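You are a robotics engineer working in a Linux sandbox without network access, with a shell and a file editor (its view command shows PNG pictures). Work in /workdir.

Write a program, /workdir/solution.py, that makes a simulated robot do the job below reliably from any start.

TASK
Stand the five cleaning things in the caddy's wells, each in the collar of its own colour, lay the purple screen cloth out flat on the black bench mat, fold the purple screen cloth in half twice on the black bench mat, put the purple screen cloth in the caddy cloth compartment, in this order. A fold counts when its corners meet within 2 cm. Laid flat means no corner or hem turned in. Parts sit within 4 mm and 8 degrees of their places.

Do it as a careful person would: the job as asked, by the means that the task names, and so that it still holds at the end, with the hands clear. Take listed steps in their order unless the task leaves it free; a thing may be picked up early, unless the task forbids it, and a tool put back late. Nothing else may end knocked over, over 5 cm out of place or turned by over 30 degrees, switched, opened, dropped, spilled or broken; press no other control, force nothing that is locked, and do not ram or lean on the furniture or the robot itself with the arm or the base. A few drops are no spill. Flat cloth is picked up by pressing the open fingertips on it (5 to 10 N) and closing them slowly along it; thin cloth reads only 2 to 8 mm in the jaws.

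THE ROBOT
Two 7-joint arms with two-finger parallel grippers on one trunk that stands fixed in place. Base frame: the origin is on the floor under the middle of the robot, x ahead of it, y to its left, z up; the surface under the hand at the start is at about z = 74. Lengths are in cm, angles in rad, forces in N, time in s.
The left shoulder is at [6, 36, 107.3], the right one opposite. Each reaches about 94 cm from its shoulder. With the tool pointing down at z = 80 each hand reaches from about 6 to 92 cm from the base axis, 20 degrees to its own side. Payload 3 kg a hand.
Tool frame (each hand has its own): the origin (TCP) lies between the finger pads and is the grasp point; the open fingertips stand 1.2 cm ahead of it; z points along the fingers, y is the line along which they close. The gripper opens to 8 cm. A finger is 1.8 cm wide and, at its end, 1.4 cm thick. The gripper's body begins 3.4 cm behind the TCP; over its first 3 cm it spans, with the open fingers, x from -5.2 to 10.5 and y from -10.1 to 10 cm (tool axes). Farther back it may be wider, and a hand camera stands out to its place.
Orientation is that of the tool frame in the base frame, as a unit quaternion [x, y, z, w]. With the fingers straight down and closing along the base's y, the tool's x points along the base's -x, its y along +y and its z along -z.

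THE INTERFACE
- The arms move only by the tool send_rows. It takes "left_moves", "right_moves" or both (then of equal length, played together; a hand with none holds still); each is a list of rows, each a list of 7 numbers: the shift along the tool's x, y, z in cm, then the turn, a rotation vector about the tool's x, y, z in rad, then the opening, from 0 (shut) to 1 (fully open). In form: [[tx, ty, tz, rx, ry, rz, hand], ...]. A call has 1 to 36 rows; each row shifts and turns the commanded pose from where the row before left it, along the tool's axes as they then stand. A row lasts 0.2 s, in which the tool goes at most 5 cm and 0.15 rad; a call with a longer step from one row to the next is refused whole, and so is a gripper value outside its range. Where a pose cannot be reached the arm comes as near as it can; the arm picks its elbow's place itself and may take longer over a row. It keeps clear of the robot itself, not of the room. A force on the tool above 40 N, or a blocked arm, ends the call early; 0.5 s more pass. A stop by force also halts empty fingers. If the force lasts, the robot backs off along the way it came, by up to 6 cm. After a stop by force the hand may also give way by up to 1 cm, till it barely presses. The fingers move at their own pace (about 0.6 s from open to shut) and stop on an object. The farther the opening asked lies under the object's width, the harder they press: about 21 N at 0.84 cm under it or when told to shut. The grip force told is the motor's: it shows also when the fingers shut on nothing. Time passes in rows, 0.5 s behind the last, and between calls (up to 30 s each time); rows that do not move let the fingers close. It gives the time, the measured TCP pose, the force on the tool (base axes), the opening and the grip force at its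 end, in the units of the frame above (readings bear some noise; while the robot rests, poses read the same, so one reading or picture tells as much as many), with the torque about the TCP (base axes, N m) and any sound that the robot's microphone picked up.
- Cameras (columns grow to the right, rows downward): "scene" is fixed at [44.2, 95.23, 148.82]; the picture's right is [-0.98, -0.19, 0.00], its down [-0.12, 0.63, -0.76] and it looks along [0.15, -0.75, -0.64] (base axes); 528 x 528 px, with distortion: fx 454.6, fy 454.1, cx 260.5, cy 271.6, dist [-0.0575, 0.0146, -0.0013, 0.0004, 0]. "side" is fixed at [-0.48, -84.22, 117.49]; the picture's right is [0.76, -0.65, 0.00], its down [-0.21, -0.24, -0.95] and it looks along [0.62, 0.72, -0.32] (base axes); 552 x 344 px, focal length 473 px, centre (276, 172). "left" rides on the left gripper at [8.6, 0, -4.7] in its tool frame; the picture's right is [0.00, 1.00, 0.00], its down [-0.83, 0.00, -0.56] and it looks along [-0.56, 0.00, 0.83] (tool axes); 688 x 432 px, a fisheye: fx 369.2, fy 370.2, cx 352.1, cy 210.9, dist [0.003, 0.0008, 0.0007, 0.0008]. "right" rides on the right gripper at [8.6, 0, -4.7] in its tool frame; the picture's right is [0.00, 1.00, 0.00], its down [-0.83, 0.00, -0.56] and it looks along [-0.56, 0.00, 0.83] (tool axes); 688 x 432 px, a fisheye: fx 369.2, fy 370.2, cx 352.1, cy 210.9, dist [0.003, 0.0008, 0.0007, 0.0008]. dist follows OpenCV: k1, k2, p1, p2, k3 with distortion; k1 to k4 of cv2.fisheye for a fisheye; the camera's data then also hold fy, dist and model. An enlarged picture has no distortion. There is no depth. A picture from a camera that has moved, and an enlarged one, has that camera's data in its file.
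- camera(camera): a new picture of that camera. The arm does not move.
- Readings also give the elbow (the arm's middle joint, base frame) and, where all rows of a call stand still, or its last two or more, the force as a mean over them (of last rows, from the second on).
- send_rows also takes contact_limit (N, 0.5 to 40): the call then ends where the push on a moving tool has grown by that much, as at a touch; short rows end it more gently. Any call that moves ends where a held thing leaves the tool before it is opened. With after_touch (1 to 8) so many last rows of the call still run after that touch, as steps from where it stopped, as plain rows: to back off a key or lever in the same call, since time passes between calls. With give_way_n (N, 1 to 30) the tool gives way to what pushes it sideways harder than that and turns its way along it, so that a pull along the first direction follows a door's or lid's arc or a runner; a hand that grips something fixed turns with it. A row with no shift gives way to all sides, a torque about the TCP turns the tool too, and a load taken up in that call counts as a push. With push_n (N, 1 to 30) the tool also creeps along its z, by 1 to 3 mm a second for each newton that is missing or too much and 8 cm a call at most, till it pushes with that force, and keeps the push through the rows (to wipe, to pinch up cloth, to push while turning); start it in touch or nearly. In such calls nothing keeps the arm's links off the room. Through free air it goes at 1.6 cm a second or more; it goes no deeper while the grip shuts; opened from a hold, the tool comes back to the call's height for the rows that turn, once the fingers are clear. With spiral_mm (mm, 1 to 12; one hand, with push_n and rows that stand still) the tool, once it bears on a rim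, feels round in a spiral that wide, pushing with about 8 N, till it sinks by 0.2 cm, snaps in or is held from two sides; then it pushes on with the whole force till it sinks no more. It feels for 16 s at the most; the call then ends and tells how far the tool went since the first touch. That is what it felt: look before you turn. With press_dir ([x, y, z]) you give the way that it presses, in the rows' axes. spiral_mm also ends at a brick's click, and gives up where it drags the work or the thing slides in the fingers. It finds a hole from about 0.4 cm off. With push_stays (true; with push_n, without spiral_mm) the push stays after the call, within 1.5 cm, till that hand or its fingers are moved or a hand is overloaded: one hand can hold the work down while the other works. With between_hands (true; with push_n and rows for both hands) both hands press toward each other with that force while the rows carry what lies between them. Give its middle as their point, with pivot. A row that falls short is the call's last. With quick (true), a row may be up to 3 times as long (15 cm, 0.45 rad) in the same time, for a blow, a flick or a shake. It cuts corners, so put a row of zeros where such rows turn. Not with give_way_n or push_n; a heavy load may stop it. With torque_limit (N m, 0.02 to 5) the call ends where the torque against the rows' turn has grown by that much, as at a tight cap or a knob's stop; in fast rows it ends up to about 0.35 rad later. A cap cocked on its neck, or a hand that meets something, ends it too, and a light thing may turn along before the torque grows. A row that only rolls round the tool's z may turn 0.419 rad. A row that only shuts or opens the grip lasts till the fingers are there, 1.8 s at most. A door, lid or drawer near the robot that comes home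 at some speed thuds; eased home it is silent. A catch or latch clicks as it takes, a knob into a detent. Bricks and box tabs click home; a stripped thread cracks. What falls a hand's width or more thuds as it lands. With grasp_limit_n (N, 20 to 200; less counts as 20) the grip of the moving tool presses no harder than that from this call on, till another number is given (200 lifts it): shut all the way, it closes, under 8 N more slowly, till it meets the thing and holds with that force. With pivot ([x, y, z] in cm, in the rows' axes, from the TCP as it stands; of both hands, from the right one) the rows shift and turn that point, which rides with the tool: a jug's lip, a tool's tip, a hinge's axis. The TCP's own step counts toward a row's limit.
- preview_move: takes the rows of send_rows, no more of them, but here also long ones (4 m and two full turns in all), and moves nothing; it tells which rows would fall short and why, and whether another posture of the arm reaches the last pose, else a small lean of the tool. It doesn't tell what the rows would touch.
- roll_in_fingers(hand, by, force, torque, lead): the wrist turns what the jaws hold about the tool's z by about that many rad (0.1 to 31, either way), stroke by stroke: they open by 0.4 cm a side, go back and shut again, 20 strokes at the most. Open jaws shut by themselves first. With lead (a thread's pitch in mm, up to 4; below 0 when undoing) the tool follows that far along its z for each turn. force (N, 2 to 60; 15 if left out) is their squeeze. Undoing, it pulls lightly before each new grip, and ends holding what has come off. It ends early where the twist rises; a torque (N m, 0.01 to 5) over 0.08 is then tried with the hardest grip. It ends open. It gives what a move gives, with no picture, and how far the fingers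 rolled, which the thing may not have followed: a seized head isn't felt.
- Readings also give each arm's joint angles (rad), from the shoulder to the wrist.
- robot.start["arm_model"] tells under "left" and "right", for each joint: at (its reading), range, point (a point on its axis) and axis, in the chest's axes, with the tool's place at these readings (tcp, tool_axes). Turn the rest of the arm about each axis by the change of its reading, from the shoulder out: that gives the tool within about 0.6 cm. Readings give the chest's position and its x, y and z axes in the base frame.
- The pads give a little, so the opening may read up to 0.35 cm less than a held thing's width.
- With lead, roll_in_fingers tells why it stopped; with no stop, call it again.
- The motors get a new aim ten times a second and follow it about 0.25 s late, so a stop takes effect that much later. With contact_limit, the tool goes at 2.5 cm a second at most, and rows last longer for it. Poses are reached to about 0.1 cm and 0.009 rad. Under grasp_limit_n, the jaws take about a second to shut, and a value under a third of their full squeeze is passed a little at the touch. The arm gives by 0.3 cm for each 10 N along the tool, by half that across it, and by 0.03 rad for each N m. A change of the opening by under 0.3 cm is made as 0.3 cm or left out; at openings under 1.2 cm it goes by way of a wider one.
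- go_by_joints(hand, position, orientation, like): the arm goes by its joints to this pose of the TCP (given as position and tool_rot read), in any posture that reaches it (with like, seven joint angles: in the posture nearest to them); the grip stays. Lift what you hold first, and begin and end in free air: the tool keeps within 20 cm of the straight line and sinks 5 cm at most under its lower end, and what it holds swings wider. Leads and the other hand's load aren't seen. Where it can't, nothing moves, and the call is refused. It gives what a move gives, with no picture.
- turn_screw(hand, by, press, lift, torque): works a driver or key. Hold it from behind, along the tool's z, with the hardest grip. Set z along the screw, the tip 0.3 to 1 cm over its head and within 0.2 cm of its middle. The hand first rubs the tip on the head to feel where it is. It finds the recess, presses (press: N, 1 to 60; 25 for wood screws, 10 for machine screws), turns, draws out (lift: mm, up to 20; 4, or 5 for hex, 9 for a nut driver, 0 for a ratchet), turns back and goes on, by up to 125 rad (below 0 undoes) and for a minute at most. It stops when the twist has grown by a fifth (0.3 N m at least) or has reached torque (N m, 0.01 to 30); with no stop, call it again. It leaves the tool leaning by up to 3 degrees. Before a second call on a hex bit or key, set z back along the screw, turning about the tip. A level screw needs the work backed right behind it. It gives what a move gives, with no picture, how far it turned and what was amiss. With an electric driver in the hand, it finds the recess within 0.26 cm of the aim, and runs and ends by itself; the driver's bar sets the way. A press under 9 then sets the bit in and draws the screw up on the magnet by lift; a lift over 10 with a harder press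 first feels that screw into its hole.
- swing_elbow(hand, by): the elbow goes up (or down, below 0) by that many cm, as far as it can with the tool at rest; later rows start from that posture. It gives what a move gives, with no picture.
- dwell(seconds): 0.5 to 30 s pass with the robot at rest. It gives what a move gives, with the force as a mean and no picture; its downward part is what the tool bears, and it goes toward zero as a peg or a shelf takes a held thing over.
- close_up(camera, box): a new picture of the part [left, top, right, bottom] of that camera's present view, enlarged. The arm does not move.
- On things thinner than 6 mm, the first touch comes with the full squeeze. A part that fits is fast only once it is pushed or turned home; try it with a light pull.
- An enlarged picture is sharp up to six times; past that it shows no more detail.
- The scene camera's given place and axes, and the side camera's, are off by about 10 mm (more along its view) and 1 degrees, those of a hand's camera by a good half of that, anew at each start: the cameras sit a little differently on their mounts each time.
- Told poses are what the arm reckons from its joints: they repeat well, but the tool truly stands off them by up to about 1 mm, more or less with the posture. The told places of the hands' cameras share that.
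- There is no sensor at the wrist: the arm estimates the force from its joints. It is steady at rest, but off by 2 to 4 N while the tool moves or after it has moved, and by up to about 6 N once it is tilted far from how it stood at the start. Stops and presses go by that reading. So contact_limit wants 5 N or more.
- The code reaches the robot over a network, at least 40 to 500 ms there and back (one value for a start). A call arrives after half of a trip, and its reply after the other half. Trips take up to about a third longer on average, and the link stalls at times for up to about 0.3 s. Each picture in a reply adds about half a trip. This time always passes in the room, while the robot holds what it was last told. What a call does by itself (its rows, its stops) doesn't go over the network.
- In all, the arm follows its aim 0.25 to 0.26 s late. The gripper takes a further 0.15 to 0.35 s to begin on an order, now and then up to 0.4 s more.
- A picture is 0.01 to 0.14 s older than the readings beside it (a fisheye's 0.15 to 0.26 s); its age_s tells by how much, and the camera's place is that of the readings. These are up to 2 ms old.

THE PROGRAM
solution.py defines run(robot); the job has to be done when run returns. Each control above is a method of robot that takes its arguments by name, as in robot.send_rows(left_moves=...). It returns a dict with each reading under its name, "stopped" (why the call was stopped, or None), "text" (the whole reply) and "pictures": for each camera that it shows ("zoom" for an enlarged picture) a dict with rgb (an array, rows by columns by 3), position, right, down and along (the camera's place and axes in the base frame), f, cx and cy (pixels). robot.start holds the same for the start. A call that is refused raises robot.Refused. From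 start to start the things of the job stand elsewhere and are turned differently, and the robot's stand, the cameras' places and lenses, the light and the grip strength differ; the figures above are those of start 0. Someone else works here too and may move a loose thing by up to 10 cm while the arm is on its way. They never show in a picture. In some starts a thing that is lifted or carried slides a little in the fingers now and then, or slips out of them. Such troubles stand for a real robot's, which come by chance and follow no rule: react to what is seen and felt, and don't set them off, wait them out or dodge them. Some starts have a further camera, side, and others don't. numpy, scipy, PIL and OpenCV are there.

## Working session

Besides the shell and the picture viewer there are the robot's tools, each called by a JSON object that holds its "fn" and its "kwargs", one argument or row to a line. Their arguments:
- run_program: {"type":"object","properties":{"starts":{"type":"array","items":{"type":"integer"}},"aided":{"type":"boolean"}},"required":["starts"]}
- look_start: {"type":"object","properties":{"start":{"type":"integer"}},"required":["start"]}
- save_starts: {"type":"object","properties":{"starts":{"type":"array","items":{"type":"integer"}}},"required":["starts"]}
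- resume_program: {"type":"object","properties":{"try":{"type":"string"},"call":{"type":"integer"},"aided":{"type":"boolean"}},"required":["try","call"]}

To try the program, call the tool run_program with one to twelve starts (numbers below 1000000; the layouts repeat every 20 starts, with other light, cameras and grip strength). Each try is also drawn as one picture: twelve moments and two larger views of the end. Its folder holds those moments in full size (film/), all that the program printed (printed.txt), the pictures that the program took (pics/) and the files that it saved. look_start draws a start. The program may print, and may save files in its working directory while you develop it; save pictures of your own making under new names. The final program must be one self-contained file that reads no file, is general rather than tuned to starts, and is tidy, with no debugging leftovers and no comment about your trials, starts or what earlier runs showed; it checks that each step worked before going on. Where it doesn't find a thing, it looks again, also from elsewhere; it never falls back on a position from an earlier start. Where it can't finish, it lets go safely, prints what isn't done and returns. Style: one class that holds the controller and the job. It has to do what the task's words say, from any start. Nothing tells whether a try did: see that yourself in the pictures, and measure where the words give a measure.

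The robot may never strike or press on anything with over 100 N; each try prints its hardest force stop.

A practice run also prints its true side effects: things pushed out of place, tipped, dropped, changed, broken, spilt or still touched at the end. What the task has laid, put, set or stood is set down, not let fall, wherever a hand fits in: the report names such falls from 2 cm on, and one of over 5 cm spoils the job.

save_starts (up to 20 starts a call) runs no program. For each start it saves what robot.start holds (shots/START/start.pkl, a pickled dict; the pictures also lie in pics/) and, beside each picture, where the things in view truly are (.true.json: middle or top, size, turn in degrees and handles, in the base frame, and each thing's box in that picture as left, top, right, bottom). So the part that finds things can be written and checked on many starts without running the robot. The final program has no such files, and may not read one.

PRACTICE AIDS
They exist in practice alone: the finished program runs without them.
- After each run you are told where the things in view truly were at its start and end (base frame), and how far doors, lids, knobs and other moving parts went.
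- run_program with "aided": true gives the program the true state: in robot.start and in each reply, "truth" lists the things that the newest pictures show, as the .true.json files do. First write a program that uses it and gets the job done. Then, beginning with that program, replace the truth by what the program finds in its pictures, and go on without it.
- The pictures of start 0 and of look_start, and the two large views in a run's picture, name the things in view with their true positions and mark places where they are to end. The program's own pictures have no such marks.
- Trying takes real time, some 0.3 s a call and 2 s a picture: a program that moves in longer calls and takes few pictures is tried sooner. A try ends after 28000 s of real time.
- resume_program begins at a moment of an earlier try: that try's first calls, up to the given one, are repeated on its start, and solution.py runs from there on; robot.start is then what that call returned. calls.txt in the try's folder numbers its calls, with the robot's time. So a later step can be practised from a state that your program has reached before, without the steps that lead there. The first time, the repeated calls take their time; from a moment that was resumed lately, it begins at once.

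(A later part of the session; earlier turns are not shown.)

```bash
cd /workdir; cat src/80_fold.py src/90_run.py; cat harness.py; cat dev.py
```

```text
    # ------------------------------------------------------------------ folding and stowing the cloth

    def pair(self, middle, line, apart, lean=0.0, splay=(0.0, 0.0)):
        """Poses of two hands that hold a fold whose line runs from the right hand to the left one. Both lean
        their fingers by lean to the left of that line, and by splay toward each other."""
        return {h: (middle + SIDE[h] * apart / 2 * self.at_height(self.heading(line), 0.0),
                    (line - 90 - SIDE[h] * 90, pitch, -SIDE[h] * lean)) for h, pitch in zip(HANDS, splay)}

    def tow_pair(self, pairs, step=1.5):
        self.tow(step, **{h: [pair[h] for pair in pairs] for h in HANDS})

    def withdraw(self):
        """Let go of a fold and draw the fingers out along it before they are lifted, so that they take nothing along."""
        line = self.unit(self.position("left") - self.position("right"))
        self.move(rest=3, **{h: [(self.position(h) + 0.3 * UP, None, 3.0 / 8)] for h in HANDS})
        self.move(step=1.0, **{h: [(self.position(h) + SIDE[h] * 3.5 * line + UP,)] for h in HANDS})
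        self.lift_off(*HANDS)

    def fold_once(self, box):
        """Lift the flat cloth by the line across its middle and draw it, doubled, over the bench's edge onto the mat."""
        line = self.bearing(box.leftward)
        poses = {h: (self.side(box, SIDE[h] * box.leftward) - SIDE[h] * 2.0 * box.leftward, (line - 90 - SIDE[h] * 90, 0, 0))
                 for h in HANDS}
        self.hover(poses, 4.5)
        self.check(self.pinch(poses, 4.5), "the cloth's sides could not be pinched")
        apart, middle = self.apart(), (self.position("left") + self.position("right")) / 2
        self.tow_pair([self.pair(self.at_height(middle, 93.0), line, apart)])
        self.draw_over_edge(apart, -3.0, max(21.5, 58.5 - self.spot(0)[0]))

    def draw_over_edge(self, apart, start, end, splay=(0.0, 0.0)):
        """Lower a hanging fold before the bench and draw it over the edge onto the mat, from one depth to
        another, so that its own weight keeps both halves smooth."""
        way = ((start, 93.0, 10), (start, 83.0, 12), (5, 77.5, 12), (9, 76.3, 22), (end, 76.0, 22))
        self.tow_pair([self.pair(self.spot(depth, 0, height), self.mat[2] + 90, apart, lean, splay) for depth, height, lean in way])
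        self.withdraw()
        self.cloth_place = self.spot(end - 6.5)[:2]

    def bare_lower_hem(self, box):
        """Ruck up the upper layer behind the open hem until the lower one is bare where the fingertips are to stand,
        as a pinch holds only the layer that it stands on. Returns that hem's middle and the bare strip's width."""
        hem, line, bare = self.side(box, -box.inward), self.bearing(box.inward), 0.0
        self.use("right")
        for ruck in (2.4, 1.4, 2.0, 2.6):
            poses = {"right": (hem + 4.1 * box.inward, (line + 90, 0, 0))}
            self.hover(poses, 4.5)
            self.touch(poses, 4.5, 5)
            self.gather(poses, 4.5, 4.5 - ruck, 5, box.inward)
            self.move(step=1.5, rest=2, right=[(self.at_height(self.position("right"), 83.0),),
                                               (self.at_height(hem + 4 * box.inward, 83.0), (line, 18))])
            view = self.look("right")
            lower, upper = np.transpose([self.hems(view, hem + aside * box.leftward, box.inward) for aside in (-2.8, 2.8)])
            hem, before, bare = hem + lower.max() * box.inward, bare, np.nan_to_num(np.fmin(*upper) - lower.max())
            if bare > 0.62 or bare < before - 0.3:
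                break
        self.lift_off("right")
        return hem, bare

    def fold_again(self, box):
        """Lift the folded strip by the line across its middle and draw it, doubled again, onto the mat."""
        line, (hem, bare) = self.bearing(box.inward), self.bare_lower_hem(box)
        if bare > 2.3:
            self.stage = 0
            raise Unfinished("a ridge stayed in the upper layer")
        tries = [{"left": (self.side(box, box.inward) - (1.3 + deeper) * box.inward, (line - 180, 10, 0)),
                  "right": (hem + (0.9 + deeper) * box.inward, (line, 18, 0))} for deeper in (0.0, 0.2)]
        self.hover(tries[0], 4.5)
        self.check(any(self.pinch(poses, 4.5) for poses in tries), "the folded cloth could not be pinched")
        apart, middle = self.apart(), (self.position("left") + self.position("right")) / 2
        self.tow_pair([self.pair(self.at_height(middle, 93.0), turned, apart, 0, (10, 15)) for turned in np.linspace(line + 10, 90, 9)])
        self.draw_over_edge(apart, max(-5.5, 27.0 - self.spot(0)[0]), 21.5, (10, 15))
        self.part()

    def in_compartment(self, across, height):
        return self.at_height(self.placed(self.caddy, COMPARTMENT, across), height)

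    def grip_roll(self, place, lean):
        """Pinch the packet's last fold, leaning so that one finger runs on the mat and the other stands on the cloth."""
        shape = self.overlook("left", place, 30.0)
        self.check(shape and self.form(self.rectangle(shape), 1.0) == 3, "the packet no longer lay as it was left")
        box = self.rectangle(shape)
        poses = {"left": (self.side(box, box.inward) + (lean / 15 - 0.7) * box.inward, (self.bearing(box.inward) - 90, 0, -lean))}
        self.hover(poses, 4.0)
        return self.pinch(poses, 4.0, 7, -box.inward)

    def stow(self, box):
        """Grip the packet by its last fold and trail it round, over the caddy's wall, into the compartment."""
        self.locate_caddy()
        self.check(any(self.grip_roll(box.middle, lean) for lean in (8, 13, 5, 10)), "the packet could not be gripped")
        start, yaw = self.position("left"), self.caddy[2]
        bend = [(self.at_height(start + [ahead, aside, 0], height), (yaw + turned - 90, 0, -12))
                for ahead, aside, height, turned in ((1.5, 0, 79.0, 0), (4, 2, 80.0, 22), (5, 6, 80.5, 48), (4.5, 11, 81.0, 72))]
        run = [(self.in_compartment(across, height), (yaw, 0, -12)) for across, height in ((-14, 81.3), (-8, 82.0), (2, 79.0), (7.3, 77.0))]
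        self.tow(1.2, left=bend + run)
        self.go("left", self.in_compartment(6.5, 77.0), None, 0.2, rest=3)
        self.lift_off("left")
        self.cloth_place = self.in_compartment(0, BENCH)[:2]

    def shown(self, box, slack):
        """How many of the cloth's steps look done."""
        if self.within([*self.in_compartment(0, BENCH)[:2], self.caddy[2]], box.shape.points, 10.2).all():
            square = 15.0 < box.size.min() and box.size.max() < 18.2 + slack and box.filled > 0.89 - slack / 20
            return 4 if square and max(self.waviness(box, -way) for way in (box.inward, box.leftward)) < 1.15 + slack else 0
        form = self.form(box, slack) if self.within(self.mat, box.shape.points, MAT / 2 + 0.2).all() else 0
        return form if form < 3 or self.neat(box, slack) else 0

    def next_step(self, box, tried):
        """The step that follows from how the cloth lies, or None where it has to be laid out anew."""
        flat = self.form(box, 1.5) == 1
        depths = box.shape.points[:, 0] - self.spot(0)[0]
        if depths.min() < (2.8 if flat else 0.8) and depths.max() < (36 if flat else 33) and tried.count(self.draw_back) < 2:
            return self.draw_back
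        if flat and box.gaps.max() > (0.8, 1.1, np.inf)[tried.count(self.smooth)]:
            return self.smooth
        step = (None, self.fold_once, self.fold_again, self.stow)[self.stage]
        return step if tried.count(step) < 2 else None

    def spread(self, shape, attempt):
        """Lay the cloth out: by a whole hem where one shows, else from a free corner, else from a heap.
        Neither of the first two is tried more than a few times running."""
        ends = self.hem_ends(shape) if shape.area > 450 and self.ways.count("hem") < 3 else None
        corner = self.best_corner(shape) if attempt and self.ways.count("corner") < 3 else None
        self.ways = [*self.ways[-2:], "hem" if ends else "corner" if corner else "heap"]
        if ends:
            self.take_hem(ends)
        else:
            self.hold_across(corner or self.toss(shape, attempt))
            self.hold_along()
        self.lay()

    def do_cloth(self):
        """Look at the cloth and do what follows from how it lies, until it is stowed."""
        attempts, tried, step = 0, [], None
        while True:
            box = self.rectangle(self.find_cloth(34.0 if step in (self.fold_once, self.fold_again, self.stow) else 46.0))
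            shown = self.shown(box, np.clip(0.06 * (attempts - 5), 0.0, 0.8))
            self.stage = shown if shown <= self.stage + 1 else 0
            if self.stage == len(CLOTH_STEPS):
                return
            step = self.next_step(box, tried)
            self.check(step or attempts < 30, "the cloth did not come to lie as it should")
            try:
                if step:
                    tried.append(step)
                    step(box)
                else:
                    attempts, tried, self.stage = attempts + 1, [], 0
                    self.spread(box.shape, attempts - 1)
            except Unfinished as trouble:
                print(f"Trying again, as {trouble}.")
                self.let_down()

    # ------------------------------------------------------------------ the job

    def work(self):
        self.survey()
        self.find_things()
        self.stock_caddy()
        self.cloth_place = self.heap[:, :2].mean(0) if len(self.heap) else None
        self.do_cloth()
        self.heap = np.zeros((0, 3))
        self.locate_caddy()
        self.stock_caddy()
        for hand in HANDS:
            self.park(hand)

    def give_up(self, trouble):
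        """Tell what is not done, put down whatever is held and take the hands away."""
        undone = [f"stand the {name} in its well" for name in THINGS if name not in self.stocked] + list(CLOTH_STEPS[self.stage:])
        print(f"Stopped because {trouble}. Not done: {'; '.join(undone) or 'the last look at the caddy'}.")
        try:
            if self.held and self.holding(self.held.hand, self.held):
                self.set_down(self.held.hand, self.held)
            self.let_down()
            for hand in HANDS:
                self.park(hand)
        except Unfinished as further:
            print(f"The hands could not be taken away: {further}.")


def run(robot):
    job = Job(robot)
    try:
        job.work()
    except Unfinished as trouble:
        job.give_up(trouble)

# ---- dev harness
import pickle, time, sys
class Dev(Job):
    def __init__(s, robot):
        s.logf = open('log.txt', 'w'); s.k = 0; s.calls = 0
        robot.start.setdefault('arm_model', pickle.load(open('/workdir/shots/0/start.pkl', 'rb'))['arm_model'])
        super().__init__(robot)
    def restore(s, path):
        d = pickle.load(open('/workdir/runs/' + path + '.pkl', 'rb'))
        s.mount, s.mat, s.balance, s.caddy = d['mount'], d['mat'], d['balance'], d['caddy']
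        for h in HANDS:
            if s.width(h) < 0.6: s.opening[h] = 0.0
    def log(s, *a):
        a = [np.round(x, 2).tolist() if isinstance(x, np.ndarray) and x.dtype != object else round(float(x), 2) if isinstance(x, (float, np.floating)) else x for x in a]
        print(f"[{s.calls} t{s.state['time']:.0f}]", *a, file=s.logf, flush=True)
    def call(s, name, **kw):
        s.calls += 1
        if s.state['time'] > getattr(s, 'cap', 1250): raise KeyError('time cap')
        r = super().call(name, **kw)
        if r.get('stopped') and 'as much as was asked' not in r['stopped']: s.log('STOP', r['stopped'][:130])
        odd = [l[:160] for l in r['text'].split('\n') if 'short' in l]
        if odd and name != 'preview_move': s.log('NOTE', odd)
        return r
    def look(s, camera, name=None):
        return s.keep(super().look(camera), camera, name)
    def zoom(s, camera, box, name):
        return s.keep(s.view(camera, s.call('close_up', camera=camera, box=box)['pictures']['zoom']), camera, name)
    def snap(s, name, centre=None, half=26, camera='scene'):
        if not hasattr(s, 'fixed'): s.fixed = {}
        if camera not in s.fixed: s.fixed[camera] = Job.look(s, camera)
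        v = s.fixed[camera]; c = s.spot(21, 0, 78.0) if centre is None else np.array(centre, float)
        u = s.project(v, c); r = half * v.focal[0] / np.linalg.norm(c - v.origin)
        H, W = v.rgb.shape[:2]
        s.zoom(camera, [int(max(0, u[0] - r)), int(max(0, u[1] - r * .63)), int(min(W, u[0] + r)), int(min(H, u[1] + r * .63))], name)
    def keep(s, v, camera, name):
        d = dict(vars(v)); d['state'] = {k: x for k, x in s.state.items() if k not in ('pictures', 'text', 'arm_model')}
        d['mount'] = {h: m.copy() for h, m in s.mount.items()}; d['mat'] = s.mat; d['balance'] = s.balance; d['caddy'] = s.caddy
        rgb = d.pop('rgb'); d['png'] = cv2.imencode('.png', rgb)[1]
        d['call'] = s.calls
        pickle.dump(d, open((name or f'v{s.calls:03d}_{camera}') + '.pkl', 'wb'))
        return v
    def truth(s, key):
        for t in s.state.get('truth', []):
            if key in t['name']: return t
    def cl(s, tag=''):
        t = s.truth('purple')
        if t: s.log('   cloth', tag, t['own_corners'], t.get('lies_open'), t.get('top_z')); return np.array(t['own_corners'])
    def st(s, tag=''):
        s.log(tag, *[x for h in HANDS for x in (h[0], s.position(h), s.width(h), s.force(h))])
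    def pose_truth(s, name):
        t = s.truth(name)
        return t and (t['centre'], t['tilt'])
    def pick(s, hand, name, stance):
        f = s.seen[name].foot; up = s.seen[name].standing
        r = super().pick(hand, name, stance)
        s.log('PICK', hand, name[:3], 'up' if up else 'LYING', np.round(stance), f, '->', r and 'ok', 'w', s.width(hand), '' if r else s.pose_truth(name))
        return r
    def check_grip(s, hand, held, view):
        f0 = held.foot.copy(); r = super().check_grip(hand, held, view)
        ax = s.orientation(hand); foot = s.position(hand) + ax @ held.foot; axis = ax @ held.axis
        t = s.truth(held.name); c = foot + axis * THINGS[held.name].shape[-1][0] / 2
        if not r or np.linalg.norm(held.foot - f0) > 0.4 or (t and np.linalg.norm(c - t['centre']) > 0.25):
            s.log('  grip', r, 'moved', held.foot - f0, 'axis', axis, 'centre', c, 'w', s.width(hand), s.pose_truth(held.name))
        return r
    def fit_caddy(s, view, *a):
        c = s.caddy; r = super().fit_caddy(view, *a)
        if not r or (not a and np.linalg.norm(s.well(THINGS['green polish jar']) - s.well(THINGS['green polish jar'], c)) > 0.2): s.log('  caddy', r, s.caddy)
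        return r
    def lower(s, hand, held, level, step):
        r = super().lower(hand, held, level, step)
        if r > level + 0.75: s.log('  lower', level, 'reached', r, s.force(hand))
        return r
    def carry(s, hand, held, route, stance):
        r = super().carry(hand, held, route, stance)
        if not r: s.log('  CARRY LOST', held.name, s.position(hand), s.width(hand))
< truncated lines 263-265 >
...     r = super().insert(held); s.log('INSERT', held.name[:3], r); return r
    def seated(s, view, thing):
        r = super().seated(view, thing)
        if not r: s.log('NOT SEATED', thing.hue)
        return r
    def search(s, name, near):
        if name not in s.seen: s.log('SEARCH', name[:3])
        return super().search(name, near)
    def shape_log(s, tag, sh):
        s.log(tag, 'area', round(sh.area), [(np.round(c.tip, 1).tolist(), round(c.angle), round(float(c.flaw), 1)) for c in sh.corners if c.flaw < 3.5]); s.cl()
def tb():
    import traceback
    return ' | '.join(l.strip() for l in traceback.format_exc().split('\n')[-8:] if '~' not in l and '^' not in l)[-420:]
def traced(name, after=None):
    def f(s, *a, **k):
        r = getattr(Job, name)(s, *a, **k)
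        if after: after(s, r, *a)
        return r
    setattr(Dev, name, f)

def corner_error(s, tip):
    t = s.truth('purple')
    return t and round(float(np.linalg.norm(np.array(t['own_corners'])[:, :2] - tip, axis=1).min()), 1)
def brief(s):
    t = s.truth('purple')
    if not t: return ''
    c = np.array(t['own_corners']); d = np.linalg.norm(c[:, None] - c, axis=2)
    return f"open {t.get('lies_open')} top {t.get('top_z')} d {np.round(np.sort(d[np.triu_indices(4, 1)]), 1).tolist()} z {c[:, 2].max()}"
def _has(s, *hands):
    r = Job.has_cloth(s, *hands)
    import inspect
    if inspect.stack()[1].function == 'pinch' and (not r or inspect.stack()[2].function != 'take'):
        s.log('pinch ok' if r else 'pinch FAILED', *[x for h in hands for x in (h[0], s.width(h), s.state[h + '_gripper_force'])])
    return r
Dev.has_cloth = _has
traced('trailing', lambda s, r, sh, d: s.log('  trailing', np.round(r.tip, 1).tolist(), round(r.angle), round(float(r.flaw), 1), 'dist', round(float(np.linalg.norm(r.tip - s.position('right')[:2])), 1), 'err', corner_error(s, r.tip)))
traced('stretch', lambda s, r, *a: s.log('  stretch', r, s.width('left'), s.width('right')))
def lowest(s):
    t = s.truth('purple')
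    return t and np.round(np.sort(s.position('right')[2] - np.array(t['own_corners'])[:, 2])).astype(int).tolist()
def layered(s, tag, origin=None):
    # corners [outer-bottom, inner-bottom, inner-top, outer-top] as (along line, ahead, z), relative to the inner-bottom one
    t = s.truth('purple')
    if t and getattr(s, 'order', None) is not None:
        c = np.array(t['own_corners'])[s.order]
        s.log('  LAY4', tag, ' '.join('(%.1f %.1f %.1f)' % tuple(p) for p in c[[0, 2, 3]] - c[1]), 'max %.1f' % cdist(c, c).max())
def _fold_again(s, box):
    t = s.truth('purple'); s.order = None
    if t:
        c = np.array(t['own_corners']); k = np.argsort(c[:, 1]); r, l = k[:2], k[2:]
        s.order = [*r[np.argsort(-c[r, 2])], *l[np.argsort(c[l, 2])]]; layered(s, 'strip')
    Job.fold_again(s, box); s.log('FOLD_AGAIN done')
def _withdraw(s):
    if s.apart() < 20: layered(s, 'held'); s.log('   widths', s.width('left'), s.width('right'), s.state['left_gripper_force'], s.state['right_gripper_force'])
    Job.withdraw(s)
Dev.withdraw = _withdraw
def _box(s, r, sh):
    if sh is getattr(s, 'lastshape', None): return
    s.lastshape = sh
    s.log('BOX', s.form(r), 'at', np.round(r.middle, 1), 'size', np.round(r.size, 1), 'fill', r.filled, 'gaps', np.round(r.gaps.ravel(), 1), '|', brief(s))
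    if r.size.max() < 19: layered(s, 'box')
traced('rectangle', _box)
for _n in ('toss', 'hold_across', 'hold_along', 'smooth', 'take_hem', 'lay', 'draw_back', 'fold_once', 'fold_again', 'stow', 'stock_caddy'):
    traced(_n, lambda s, r, *a, _n=_n: s.log(_n.upper(), 'done'))
Dev.fold_again = _fold_again
def _check(s, condition, trouble):
    if not condition: s.log('TROUBLE', trouble)
    Job.check(condition, trouble)
Dev.check = _check
def print(*a, **k):
    import builtins
    if 'file' in k: builtins.print(*a, **k)
def runno():
    import os
    return int(os.path.basename(os.getcwd())[:3])
def startno():
    import os
    return int(os.getcwd().split('start')[-1].split('_')[0])

def _hems(s, r, *a):
    s.log('  HEMS lower', float(r[0]), 'bare', float(r[1] - r[0]))
traced('hems', _hems)
traced('bare_lower_hem', lambda s, r, *a: (s.log('  BARE', float(r[1])), layered(s, 'rucked')))
traced('neat', lambda s, r, box, *a: s.log('  neat', r, s.waviness(box, -box.inward)))
for _n in ('turn', 'set_down'):
    traced(_n, lambda s, r, hand, held, _n=_n: s.log(_n.upper(), held.name[:3], s.stance(hand), s.width(hand), s.pose_truth(held.name)))
traced('give_up', lambda s, r, t: s.log('GAVE UP', t))
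traced('roll_free', lambda s, r, hand, name, middle, *a: (Job.look(s, 'scene'), s.log('ROLL', name[:3], 'from', middle, s.pose_truth(name))))
traced('best_corner', lambda s, r, sh: s.log('  best', r and (np.round(r.tip, 1).tolist(), round(float(r.flaw), 1), round(float(s.roughness(sh.view, r)), 2), 'err', corner_error(s, r.tip)), len(sh.corners)))
import sys, glob, pickle, json, time, numpy as np
def source(): return ''.join(open(f).read() for f in sorted(glob.glob('/workdir/src/*.py')))
def load():
    src=source(); open('/workdir/_job.py','w').write(src)
    import importlib, _job
    importlib.reload(_job); return _job
class Fake:
    def __init__(s,i): s.start=pickle.load(open(f'/workdir/shots/{i}/start.pkl','rb'))
def truth0(i):
    d={}
    for f in glob.glob(f'/workdir/shots/{i}/pics/*.true.json'):
        for o in json.load(open(f))['things']: d[o['name']]=o
    return d
def build(exp):
    open('/workdir/solution.py','w').write(source().split('\ndef run(robot)')[0]+open('/workdir/harness.py').read()+'\n'+open(exp).read())
from types import SimpleNamespace
import cv2, os
from PIL import Image
def loadview(path):
    d=pickle.load(open(path,'rb'))
    if d.get('png') is not None: d['rgb']=cv2.imdecode(d['png'],cv2.IMREAD_COLOR)
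    d.setdefault('gap',8.0)
    return SimpleNamespace(**d)
def runs(n=None):
    al=sorted(glob.glob('/workdir/runs/*'))
    n=n or int(os.path.basename(al[-1])[:3])
    return sorted([d for d in al if int(os.path.basename(d)[:3])==n],key=lambda d:int(d.split('start')[-1].split('_')[0]))
def showv(paths,cols=3,scale=0.7,out='/workdir/v/a.png'):
    from tools import sheet
    paths=[p for p in paths if os.path.exists(p)]
    sheet([loadview(p).rgb for p in paths],cols,out,scale,[p.split('start')[-1].replace('.pkl','') for p in paths])

def setup(J,d,first='c0'):
    """Job with calibration and white balance from a run's saved views"""
    i=int(d.split('start')[-1].split('_')[0]); j=J.Job(Fake(i%20)); fs=sorted(glob.glob(d+'/*.pkl'),key=os.path.getmtime)
    w=loadview(fs[-1]); j.mount=w.mount; j.mat=w.mat
    if hasattr(w,'balance'): j.balance=w.balance; j.caddy=w.caddy; return j
    for h in J.HANDS:
        view=[v for v in map(loadview,fs[:2]) if v.camera==h][0]
        grid = j.at_height(j.on_mat(*np.meshgrid(np.linspace(-20, 20, 30), np.linspace(-26, 26, 30))), 74)
        pixels = j.project(view, grid); c,r = pixels[j.clear_of_fingers(view, pixels)].astype(int).T
        n = np.median(view.rgb[r,c], axis=0); j.balance[h]=n.mean()/n
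    return j
def overlay(j,v,thing,foot,axis,half=50,k=4):
    u=j.project(v,j.outline(v,thing,foot,axis)); c=u.mean(0); half=max(half,0.65*np.ptp(u,axis=0).max()); k=360/(2*half)
    M=np.array([[k,0,(half-c[0])*k],[0,k,(half-c[1])*k]])
    im=cv2.warpAffine(v.rgb,M,(360,360),flags=cv2.INTER_CUBIC)
    p,n,f=j.trace(v,j.tint(v,thing),thing,foot,axis,0.3)
    for a,b,ok in zip(u,p,f):
        cv2.circle(im,tuple(((M@np.r_[a,1])*16).astype(int)),20,(255,255,255),-1,cv2.LINE_AA,4)
        if ok: cv2.circle(im,tuple(((M@np.r_[b,1])*16).astype(int)),20,(255,0,255),-1,cv2.LINE_AA,4)
    return im
if __name__=='__main__': build(sys.argv[1])
```

```bash
cd /workdir; for s in 207 212 216 219 227 232 235 236 239 247 255 256; do echo "== $s $(grep VAR runs/059_start$s/log.txt | cut -d' ' -f3-)"; awk '/LAY4 strip/{p=1} p{print} /BOX/{if(p&&n++>=0)p=0}' runs/059_start$s/log.txt | cut -c1-210 | head -24; done
```

```text
== 207 VAR A 1
[109 t264]   LAY4 strip (0.3 0.4 0.3) (0.0 31.7 0.0) (-0.1 31.5 0.1) max 31.7
[116 t280]   MEAS ruck [0.12, 0.08, 0.08] [nan, nan, nan]
[116 t280]   LAY4 ruck (0.3 0.4 0.3) (0.0 31.7 0.0) (-0.1 31.5 0.1) max 31.7
[123 t296]   MEAS ruck [0.0, -0.04, -0.08] [0.72, 1.0, 1.0]
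[123 t296]   LAY4 ruck (0.4 0.8 0.3) (0.0 31.7 0.0) (-0.1 31.1 0.1) max 31.7
[132 t319] pinch ok l 0.2 31.0 r 0.2 30.7
[135 t336]   LAY4 held (2.1 -0.7 0.0) (0.3 -0.9 0.1) (2.0 -1.8 0.2) max 2.7
[135 t336]    widths 0.2 0.18 31.4 30.5
[140 t343] FOLD_AGAIN done
[143 t351] BOX 0 at [55.1, -0.8] size [17.7, 16.7] fill 0.9 gaps [0.6, 0.8, 0.8, 0.8] | open 0.27 top 75.9 d [1.0, 1.1, 1.8, 1.9, 2.2, 2.7] z 74.3
== 212 VAR A 0
[112 t267]   LAY4 strip (0.4 0.1 0.1) (0.0 31.5 0.0) (0.1 31.6 0.0) max 31.6
[119 t283]   MEAS ruck [0.24, 0.36, 0.2] [1.04, 1.32, 1.12]
[119 t283]   LAY4 ruck (0.5 0.8 0.1) (0.0 30.9 0.0) (0.1 31.5 0.0) max 31.5
[128 t311] pinch ok l 0.17 8.6 r 0.27 17.0
[131 t328]   LAY4 held (1.0 1.9 -0.1) (0.5 0.4 0.2) (0.2 0.1 0.1) max 2.1
[131 t328]    widths 0.17 0.27 8.3 36.0
[136 t336] FOLD_AGAIN done
[139 t344] BOX 3 at [60.3, -2.5] size [16.9, 16.2] fill 0.92 gaps [0.3, 0.3, 0.8, 0.8] | open 0.25 top 77.0 d [0.2, 0.4, 0.7, 1.6, 2.0, 2.1] z 74.3
== 216 VAR A 0
[246 t616]   LAY4 strip (0.2 0.0 0.1) (0.3 31.4 -0.3) (0.5 31.4 -0.2) max 31.4
[253 t632]   MEAS ruck [0.2, 0.2, 0.2] [1.04, 1.92, 1.08]
[253 t632]   LAY4 ruck (0.1 0.7 -0.1) (0.3 31.4 -0.4) (0.5 30.8 -0.3) max 31.4
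[257 t641] File "solution.py", line 260, in repose | return not self.call(name, **arguments)["stopped"] | File "solution.py", line 1616, in call | if s.state['time'] > getattr(s, 'cap', 1250): raise KeyError('t
[257 t641] END
== 219 VAR A 1
[156 t355]   LAY4 strip (0.2 -0.2 0.5) (0.3 31.3 0.0) (0.2 31.4 0.1) max 31.6
[163 t370]   MEAS ruck [0.0, -0.04, 0.04] [0.52, 0.4, 0.6]
[163 t370]   LAY4 ruck (0.1 -0.1 0.4) (0.2 31.3 0.0) (0.1 31.3 0.0) max 31.4
[170 t385]   MEAS ruck [-0.04, -0.08, 0.04] [0.8, 0.72, 0.96]
[170 t385]   LAY4 ruck (0.1 0.1 0.4) (0.3 31.3 0.0) (0.1 31.1 0.0) max 31.3
[179 t405] pinch ok l 0.23 8.7 r 0.26 20.8
[182 t422]   LAY4 held (0.4 1.0 -0.1) (-0.1 0.6 0.1) (0.2 0.5 0.2) max 1.1
[182 t422]    widths 0.23 0.32 20.7 21.3
[187 t428] FOLD_AGAIN done
[190 t437] BOX 3 at [60.8, -1.8] size [16.6, 16.6] fill 0.95 gaps [0.5, 0.3, 0.6, 0.9] | open 0.25 top 76.7 d [0.3, 0.4, 0.6, 0.7, 0.7, 1.1] z 74.4
== 227 VAR B 1
[109 t274]   LAY4 strip (0.4 0.2 0.1) (0.1 31.5 0.5) (0.2 31.6 0.5) max 31.6
[113 t284]   MEAS flat [0.04, 0.0, -0.04] [0.8, 0.68, 0.4]
[113 t284]   LAY4 flat (0.4 0.2 0.1) (0.1 31.5 0.5) (0.2 31.6 0.5) max 31.6
[118 t294] pinch ok l 0.18 20.5
[118 t294]   upper l [58.23, -1.95, 76.36] 0.18 [-0.5, -0.4, -1.2] r [47.27, -2.05, 84.07] 4.53 [2.2, 0.2, 0.2]
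[119 t294]   MEAS pinched [0.0, -0.12, -0.2] [nan, 0.52, 1.32]
[119 t294]   LAY4 pinched (0.8 0.8 0.1) (0.1 31.4 0.5) (0.7 30.7 0.4) max 31.4
[121 t296]   MEAS drawn 1.1 [0.0, -0.16, -0.16] [1.04, nan, nan]
[121 t296]   LAY4 drawn 1.1 (0.8 1.3 0.1) (0.1 31.3 0.6) (0.5 30.1 0.5) max 31.3
[126 t311] pinch ok r 0.3 12.0
[126 t311]   lower l [59.33, -1.96, 76.38] 0.18 [-1.1, -0.6, 2.4] r [48.45, -2.07, 76.34] 0.3 [2.3, -1.0, -0.4]
[133 t324] pinch ok l 1.08 23.5
[136 t341]   LAY4 held (1.8 0.2 -0.6) (-0.4 1.1 -0.1) (1.2 0.7 0.0) max 2.4
[136 t341]    widths 1.13 0.3 26.2 11.5
[141 t349] FOLD_AGAIN done
[144 t358] BOX 0 at [56.4, -1.8] size [17.7, 16.8] fill 0.92 gaps [1.1, 0.2, 0.6, 1.0] | open 0.28 top 75.7 d [1.0, 1.1, 1.4, 1.5, 1.9, 2.3] z 74.7
[227 t580]   LAY4 strip (0.2 -0.2 0.9) (-0.3 31.3 -0.6) (-0.2 30.9 -0.5) max 31.5
[231 t590]   MEAS flat [0.08, 0.08, 0.0] [0.96, 0.32, nan]
[231 t590]   LAY4 flat (0.2 -0.2 0.9) (-0.3 31.3 -0.6) (-0.2 30.9 -0.5) max 31.5
[236 t606] pinch ok l 0.18 26.7
[236 t606]   upper l [58.93, -2.2, 76.5] 0.18 [0.0, -0.6, -0.2] r [47.53, -2.25, 84.06] 4.51 [1.5, 0.8, 0.4]
[237 t606]   MEAS pinched [0.0, -0.08, -0.12] [0.96, 1.52, 0.56]
[237 t606]   LAY4 pinched (0.6 0.6 1.1) (-0.3 31.1 -0.6) (0.1 29.9 -0.5) max 31.1
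[239 t608]   MEAS drawn 1.1 [-0.04, -0.12, -0.12] [3.64, 3.76, 1.32]
== 232 VAR B 0
[120 t320]   LAY4 strip (0.1 -0.1 0.1) (-0.1 31.2 0.0) (-0.1 31.2 0.1) max 31.3
[124 t330]   MEAS flat [0.28, 0.2, 0.12] [0.92, 0.72, 0.32]
[124 t330]   LAY4 flat (0.1 -0.1 0.1) (-0.1 31.2 0.0) (-0.1 31.2 0.1) max 31.3
[129 t344] pinch ok l 0.2 22.3
[129 t344]   upper l [63.38, -2.08, 76.32] 0.2 [0.3, -2.2, -0.6] r [52.29, -2.13, 84.03] 4.55 [0.2, 0.3, 0.7]
[130 t344]   MEAS pinched [0.24, 0.08, 0.0] [0.32, 0.84, 0.6]
[130 t344]   LAY4 pinched (0.5 0.7 0.1) (0.0 31.0 0.0) (0.4 30.3 0.1) max 31.0
[132 t347]   MEAS drawn 1.1 [0.2, 0.04, 0.0] [1.0, nan, 1.16]
[132 t347]   LAY4 drawn 1.1 (0.4 1.2 0.1) (0.1 30.9 0.0) (0.2 29.6 0.1) max 30.9
[137 t361] pinch ok r 0.26 22.9
[137 t361]   lower l [64.38, -2.04, 76.36] 0.2 [0.0, -1.7, -0.4] r [53.6, -2.12, 76.53] 0.26 [0.6, -0.1, 1.3]
[144 t375] pinch ok l 0.26 22.3
[147 t392]   LAY4 held (1.5 -0.1 -0.3) (-0.3 0.3 0.1) (1.2 -0.2 0.1) max 1.9
[147 t392]    widths 0.23 0.29 23.3 23.2
[152 t401] FOLD_AGAIN done
[155 t410] BOX 0 at [62.0, -1.9] size [17.8, 16.3] fill 0.91 gaps [0.5, 0.5, 0.5, 1.2] | open 0.27 top 75.3 d [0.4, 0.5, 1.2, 1.5, 1.6, 1.9] z 74.5
== 235 VAR B 1
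[109 t268]   LAY4 strip (0.0 0.0 1.0) (-0.1 31.2 0.2) (0.0 31.4 0.2) max 31.4
[113 t278]   MEAS flat [0.32, 0.24, 0.24] [0.76, 0.32, 0.32]
[113 t278]   LAY4 flat (0.0 0.0 1.0) (-0.1 31.2 0.2) (0.0 31.4 0.2) max 31.4
[118 t295] pinch ok l 0.19 9.1
[118 t295]   upper l [58.16, -1.9, 76.45] 0.19 [-1.8, 0.0, 1.0] r [47.16, -1.97, 84.02] 4.54 [1.3, 0.6, -1.0]
[119 t295]   MEAS pinched [0.32, 0.12, 0.08] [0.52, 1.44, nan]
[119 t295]   LAY4 pinched (0.1 1.0 0.7) (-0.2 31.1 0.3) (0.3 30.5 0.2) max 31.1
[121 t297]   MEAS drawn 1.1 [0.32, 0.12, 0.16] [1.28, nan, nan]
[121 t297]   LAY4 drawn 1.1 (-0.1 1.6 0.5) (-0.2 31.0 0.4) (0.0 29.9 0.2) max 31.0
[126 t307] pinch ok r 0.35 12.8
[126 t307]   lower l [59.13, -1.92, 76.48] 0.19 [-1.9, 0.8, 0.8] r [48.51, -1.96, 76.42] 0.35 [1.5, 0.7, -2.6]
[133 t321] pinch ok l 0.22 20.5
[137 t339]   LAY4 held (1.8 -0.7 -0.9) (-0.7 1.5 -0.3) (-1.6 3.0 -0.7) max 5.0
[137 t339]    widths 0.3 0.35 20.7 20.9
[142 t346] FOLD_AGAIN done
[145 t355] BOX 0 at [55.6, -1.1] size [17.5, 17.8] fill 0.87 gaps [1.7, 1.4, 1.6, 0.4] | open 0.27 top 76.0 d [1.6, 1.9, 2.2, 3.4, 3.5, 5.1] z 75.0
[243 t616]   LAY4 strip (0.0 -0.1 0.1) (0.0 31.4 0.0) (0.5 31.2 1.0) max 31.5
[247 t625]   MEAS flat [0.24, 0.24, 0.24] [nan, 0.4, 0.48]
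[247 t625]   LAY4 flat (0.0 -0.1 0.1) (0.0 31.4 0.0) (0.5 31.2 1.0) max 31.5
[252 t637] pinch ok l 0.19 21.4
[252 t637]   upper l [58.72, -2.03, 76.35] 0.19 [-0.9, -1.2, 1.0] r [47.4, -2.1, 83.99] 4.51 [2.3, -0.3, 2.5]
[253 t637]   MEAS pinched [0.24, 0.2, 0.12] [0.36, 1.08, 1.28]
[253 t637]   LAY4 pinched (0.2 0.8 0.1) (0.1 31.2 0.0) (0.9 30.5 1.0) max 31.2
[255 t640]   MEAS drawn 1.1 [0.52, 0.4, 0.28] [1.0, 2.8, 1.68]
== 236 VAR B 0
[119 t296]   LAY4 strip (0.4 0.7 0.1) (0.3 31.3 0.0) (0.2 31.6 0.1) max 31.6
[123 t305]   MEAS flat [0.24, 0.16, 0.16] [0.52, nan, 0.32]
[123 t305]   LAY4 flat (0.4 0.7 0.1) (0.3 31.3 0.0) (0.2 31.6 0.1) max 31.6
[128 t316] pinch ok l 0.17 42.1
[128 t316]   upper l [58.12, -1.98, 76.4] 0.17 [1.1, -1.7, 1.8] r [46.9, -1.98, 84.02] 4.51 [-0.2, 0.0, -0.4]
[129 t316]   MEAS pinched [0.12, 0.04, 0.08] [0.44, 1.6, 0.52]
[129 t316]   LAY4 pinched (0.7 1.5 0.1) (0.4 31.1 0.0) (0.7 30.8 0.1) max 31.1
[131 t318]   MEAS drawn 1.1 [0.16, 0.04, 0.08] [1.16, nan, 1.24]
[131 t318]   LAY4 drawn 1.1 (0.6 2.2 0.0) (0.4 31.1 -0.1) (0.5 30.2 0.0) max 31.1
[136 t331] pinch ok r 0.25 41.9
[136 t331]   lower l [59.19, -2.03, 76.44] 0.17 [1.2, -1.0, 1.2] r [48.2, -1.93, 76.27] 0.25 [-0.6, -0.6, -1.8]
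[143 t348] pinch ok l 0.28 7.8
[147 t366]   LAY4 held (1.9 0.2 0.0) (-0.1 -0.3 0.3) (1.3 -1.1 0.3) max 2.1
[147 t366]    widths 0.35 0.26 10.9 42.0
[152 t373] FOLD_AGAIN done
[155 t382] BOX 0 at [56.4, -1.3] size [17.8, 16.9] fill 0.91 gaps [1.1, 0.7, 0.5, 1.0] | open 0.27 top 75.7 d [0.4, 1.6, 1.7, 1.8, 1.9, 2.1] z 74.4
== 239 VAR B 1
[109 t296]   LAY4 strip (0.5 0.3 0.4) (0.3 31.5 0.0) (0.1 31.7 0.0) max 31.7
[113 t306]   MEAS flat [0.44, 0.28, 0.28] [nan, 1.88, 1.84]
[113 t306]   LAY4 flat (0.5 0.3 0.4) (0.3 31.5 0.0) (0.1 31.7 0.0) max 31.7
[118 t322] pinch ok l 0.18 39.3
[118 t322]   upper l [63.45, -1.98, 76.36] 0.18 [-1.5, 0.5, -1.1] r [52.21, -2.06, 83.99] 4.49 [-1.4, 0.5, 0.6]
[119 t322]   MEAS pinched [0.4, 0.08, 0.2] [nan, 1.48, 0.32]
[119 t322]   LAY4 pinched (0.8 1.0 0.3) (0.2 31.2 0.0) (0.3 30.7 0.1) max 31.2
[121 t324]   MEAS drawn 1.1 [0.44, 0.12, 0.2] [nan, nan, 1.08]
[121 t324]   LAY4 drawn 1.1 (0.7 1.6 0.3) (0.2 31.2 0.0) (0.1 30.1 0.1) max 31.2
[126 t337] pinch ok r 0.21 38.9
[126 t337]   lower l [64.48, -2.02, 76.38] 0.18 [-0.9, 0.0, -0.5] r [53.74, -1.96, 76.54] 0.21 [-2.0, -0.1, 0.3]
[133 t362] pinch ok l 0.2 38.6
[136 t379]   LAY4 held (8.1 -20.6 -0.6) (3.5 -14.0 0.6) (7.9 -19.9 -0.4) max 22.1
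[136 t379]    widths 0.21 0.21 39.1 39.3
[141 t388] FOLD_AGAIN done
[144 t397] BOX 0 at [58.3, 2.3] size [22.4, 24.3] fill 0.67 gaps [1.1, 1.0, 1.1, 0.1] | open 0.37 top 76.4 d [0.7, 7.5, 8.2, 14.4, 21.4, 22.1] z 75.2
== 247 VAR C 1
[112 t258]   LAY4 strip (0.4 0.2 0.1) (0.2 31.5 0.0) (0.1 31.6 0.1) max 31.6
[116 t267]   MEAS flat [0.24, 0.16, 0.12] [1.0, nan, nan]
[116 t267]   LAY4 flat (0.4 0.2 0.1) (0.2 31.5 0.0) (0.1 31.6 0.1) max 31.6
[121 t278] pinch ok l 0.18 44.0
[121 t278]   upper l [58.27, -1.91, 76.47] 0.18 [-0.3, 1.8, 0.3] r [47.28, -1.98, 84.07] 4.51 [-0.3, 0.1, 2.2]
[122 t278]   MEAS pinched [0.2, 0.12, 0.08] [0.48, 1.08, nan]
[122 t278]   LAY4 pinched (0.7 1.1 0.1) (0.4 31.4 0.0) (0.6 30.7 0.1) max 31.4
[124 t280]   MEAS drawn 1.1 [0.24, 0.12, 0.08] [1.28, nan, nan]
[124 t280]   LAY4 drawn 1.1 (0.6 1.8 0.2) (0.4 31.4 0.1) (0.3 30.2 0.1) max 31.4
[129 t291] pinch ok r 0.18 44.0
[129 t291]   lower l [59.3, -1.95, 76.5] 0.18 [-0.6, 2.0, 1.6] r [48.59, -2.0, 76.5] 0.18 [1.2, -0.5, 2.6]
[132 t308]   LAY4 held (1.1 2.0 -0.3) (0.2 0.3 0.1) (1.9 0.7 -0.1) max 2.3
[132 t308]    widths 0.18 0.18 44.4 44.5
[137 t316] FOLD_AGAIN done
[140 t324] BOX 0 at [55.5, -1.8] size [16.6, 16.4] fill 0.94 gaps [0.5, 0.2, 0.4, 1.8] | open 0.26 top 76.4 d [0.4, 1.5, 1.8, 2.0, 2.0, 2.3] z 74.5
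[216 t515]   LAY4 strip (-0.1 -0.7 0.8) (-0.2 30.7 0.4) (-0.3 31.2 0.5) max 31.9
[220 t524]   MEAS flat [0.4, 0.24, 0.28] [0.36, 0.4, 0.4]
[220 t524]   LAY4 flat (-0.1 -0.7 0.8) (-0.2 30.7 0.4) (-0.3 31.2 0.5) max 31.9
[225 t538] pinch ok l 0.19 7.3
[225 t538]   upper l [58.32, -2.2, 76.6] 0.19 [1.0, 1.3, 1.0] r [47.04, -2.33, 84.07] 4.5 [-0.1, 0.8, 1.9]
[226 t538]   MEAS pinched [0.48, 0.12, 0.24] [0.44, 2.36, 0.88]
[226 t538]   LAY4 pinched (0.3 0.3 0.8) (0.0 29.6 0.0) (0.0 31.0 0.4) max 31.0
[228 t540]   MEAS drawn 1.1 [0.6, 0.12, 0.24] [1.04, nan, 1.92]
[228 t540]   LAY4 drawn 1.1 (0.2 1.0 0.7) (-0.1 28.8 0.1) (0.0 31.0 0.5) max 31.0
== 255 VAR C 1
[167 t400]   LAY4 strip (0.1 0.3 0.1) (0.1 31.3 0.0) (-0.1 31.4 0.6) max 31.4
[171 t410]   MEAS flat [0.2, 0.08, 0.04] [0.8, 0.8, 0.32]
[171 t410]   LAY4 flat (0.1 0.3 0.1) (0.1 31.3 0.0) (-0.1 31.4 0.6) max 31.4
[176 t421] pinch ok l 0.17 41.8
[176 t421]   upper l [58.56, -1.9, 76.33] 0.17 [-1.0, 0.1, -1.2] r [47.42, -2.02, 83.98] 4.49 [-1.2, 0.1, -0.8]
[177 t421]   MEAS pinched [0.08, -0.08, -0.08] [0.32, 1.08, nan]
[177 t421]   LAY4 pinched (0.4 1.1 0.3) (0.2 30.9 0.0) (0.5 30.4 0.5) max 30.9
[179 t424]   MEAS drawn 1.1 [0.08, -0.04, -0.04] [1.08, nan, 1.24]
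[179 t424]   LAY4 drawn 1.1 (0.2 1.8 0.4) (0.2 30.9 0.0) (0.2 29.9 0.5) max 30.9
[183 t432] STOP stopped in row 10 (right hand): the held thing left the tool; the commanded pose is now the measured one
[185 t435] pinch ok r 0.18 42.0
[185 t435]   lower l [59.58, -1.88, 76.35] 0.17 [0.5, 0.8, -0.2] r [48.66, -1.94, 76.41] 0.18 [0.4, -0.2, -1.3]
[189 t454]   LAY4 held (1.1 2.1 -0.5) (0.2 0.5 0.0) (2.8 0.0 0.2) max 2.8
[189 t454]    widths 0.18 0.18 42.4 41.8
[194 t462] FOLD_AGAIN done
[197 t470] BOX 0 at [55.8, -1.9] size [16.9, 16.6] fill 0.93 gaps [0.6, 0.3, 0.9, 2.2] | open 0.27 top 76.3 d [0.5, 2.0, 2.4, 2.7, 2.8, 2.8] z 74.6
== 256 VAR C 0
```

```bash
cd /workdir; cat f2.py; python3 f2.py 52 53 54 55 57 58 2>&1 | cut -c1-200 | head -90
```

```text
import sys,re
from dev import runs
for n in map(int,sys.argv[1].split(',')):
  for d in runs(n):
    try: L=open(d+'/log.txt').read().split('\n')
    except: continue
    s=d.split('start')[-1]
    ev=None
    for l in L:
        if 'LAY4 strip' in l:
            if ev: print(ev)
            ev=f"{n}/{s:4} L{int(s)%20:2} {l.split(']')[0][1:]:10}"; box=0
        elif ev is None: continue
        elif 'HEMS' in l: ev+=' b'+l.split('bare ')[1]
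        elif 'pinch ok' in l or 'pinch FAILED' in l:
            t=l.split(); 
            if 'r' in t and 'l' in t: ev+=f" {'ok' if 'ok' in t else 'FAIL'} {t[t.index('l')+1]}/{t[t.index('r')+1]}"
        elif 'widths' in l: ev+=' end '+'/'.join(l.split()[3:5])
        elif 'TROUBLE' in l: ev+=' TR:'+l.split('TROUBLE')[1][:30]
        elif 'BOX' in l:
            m=re.search(r'BOX (\d).*size (\[.*?\]) fill ([\d.]+) gaps (\[.*?\]).*d \[.*, ([\d.]+)\]',l)
            if m: ev+=f" | F{m[1]} {m[2]} {m[3]} {m[4]} => {m[5]}"
            print(ev); ev=None
    if ev: print(ev)
```

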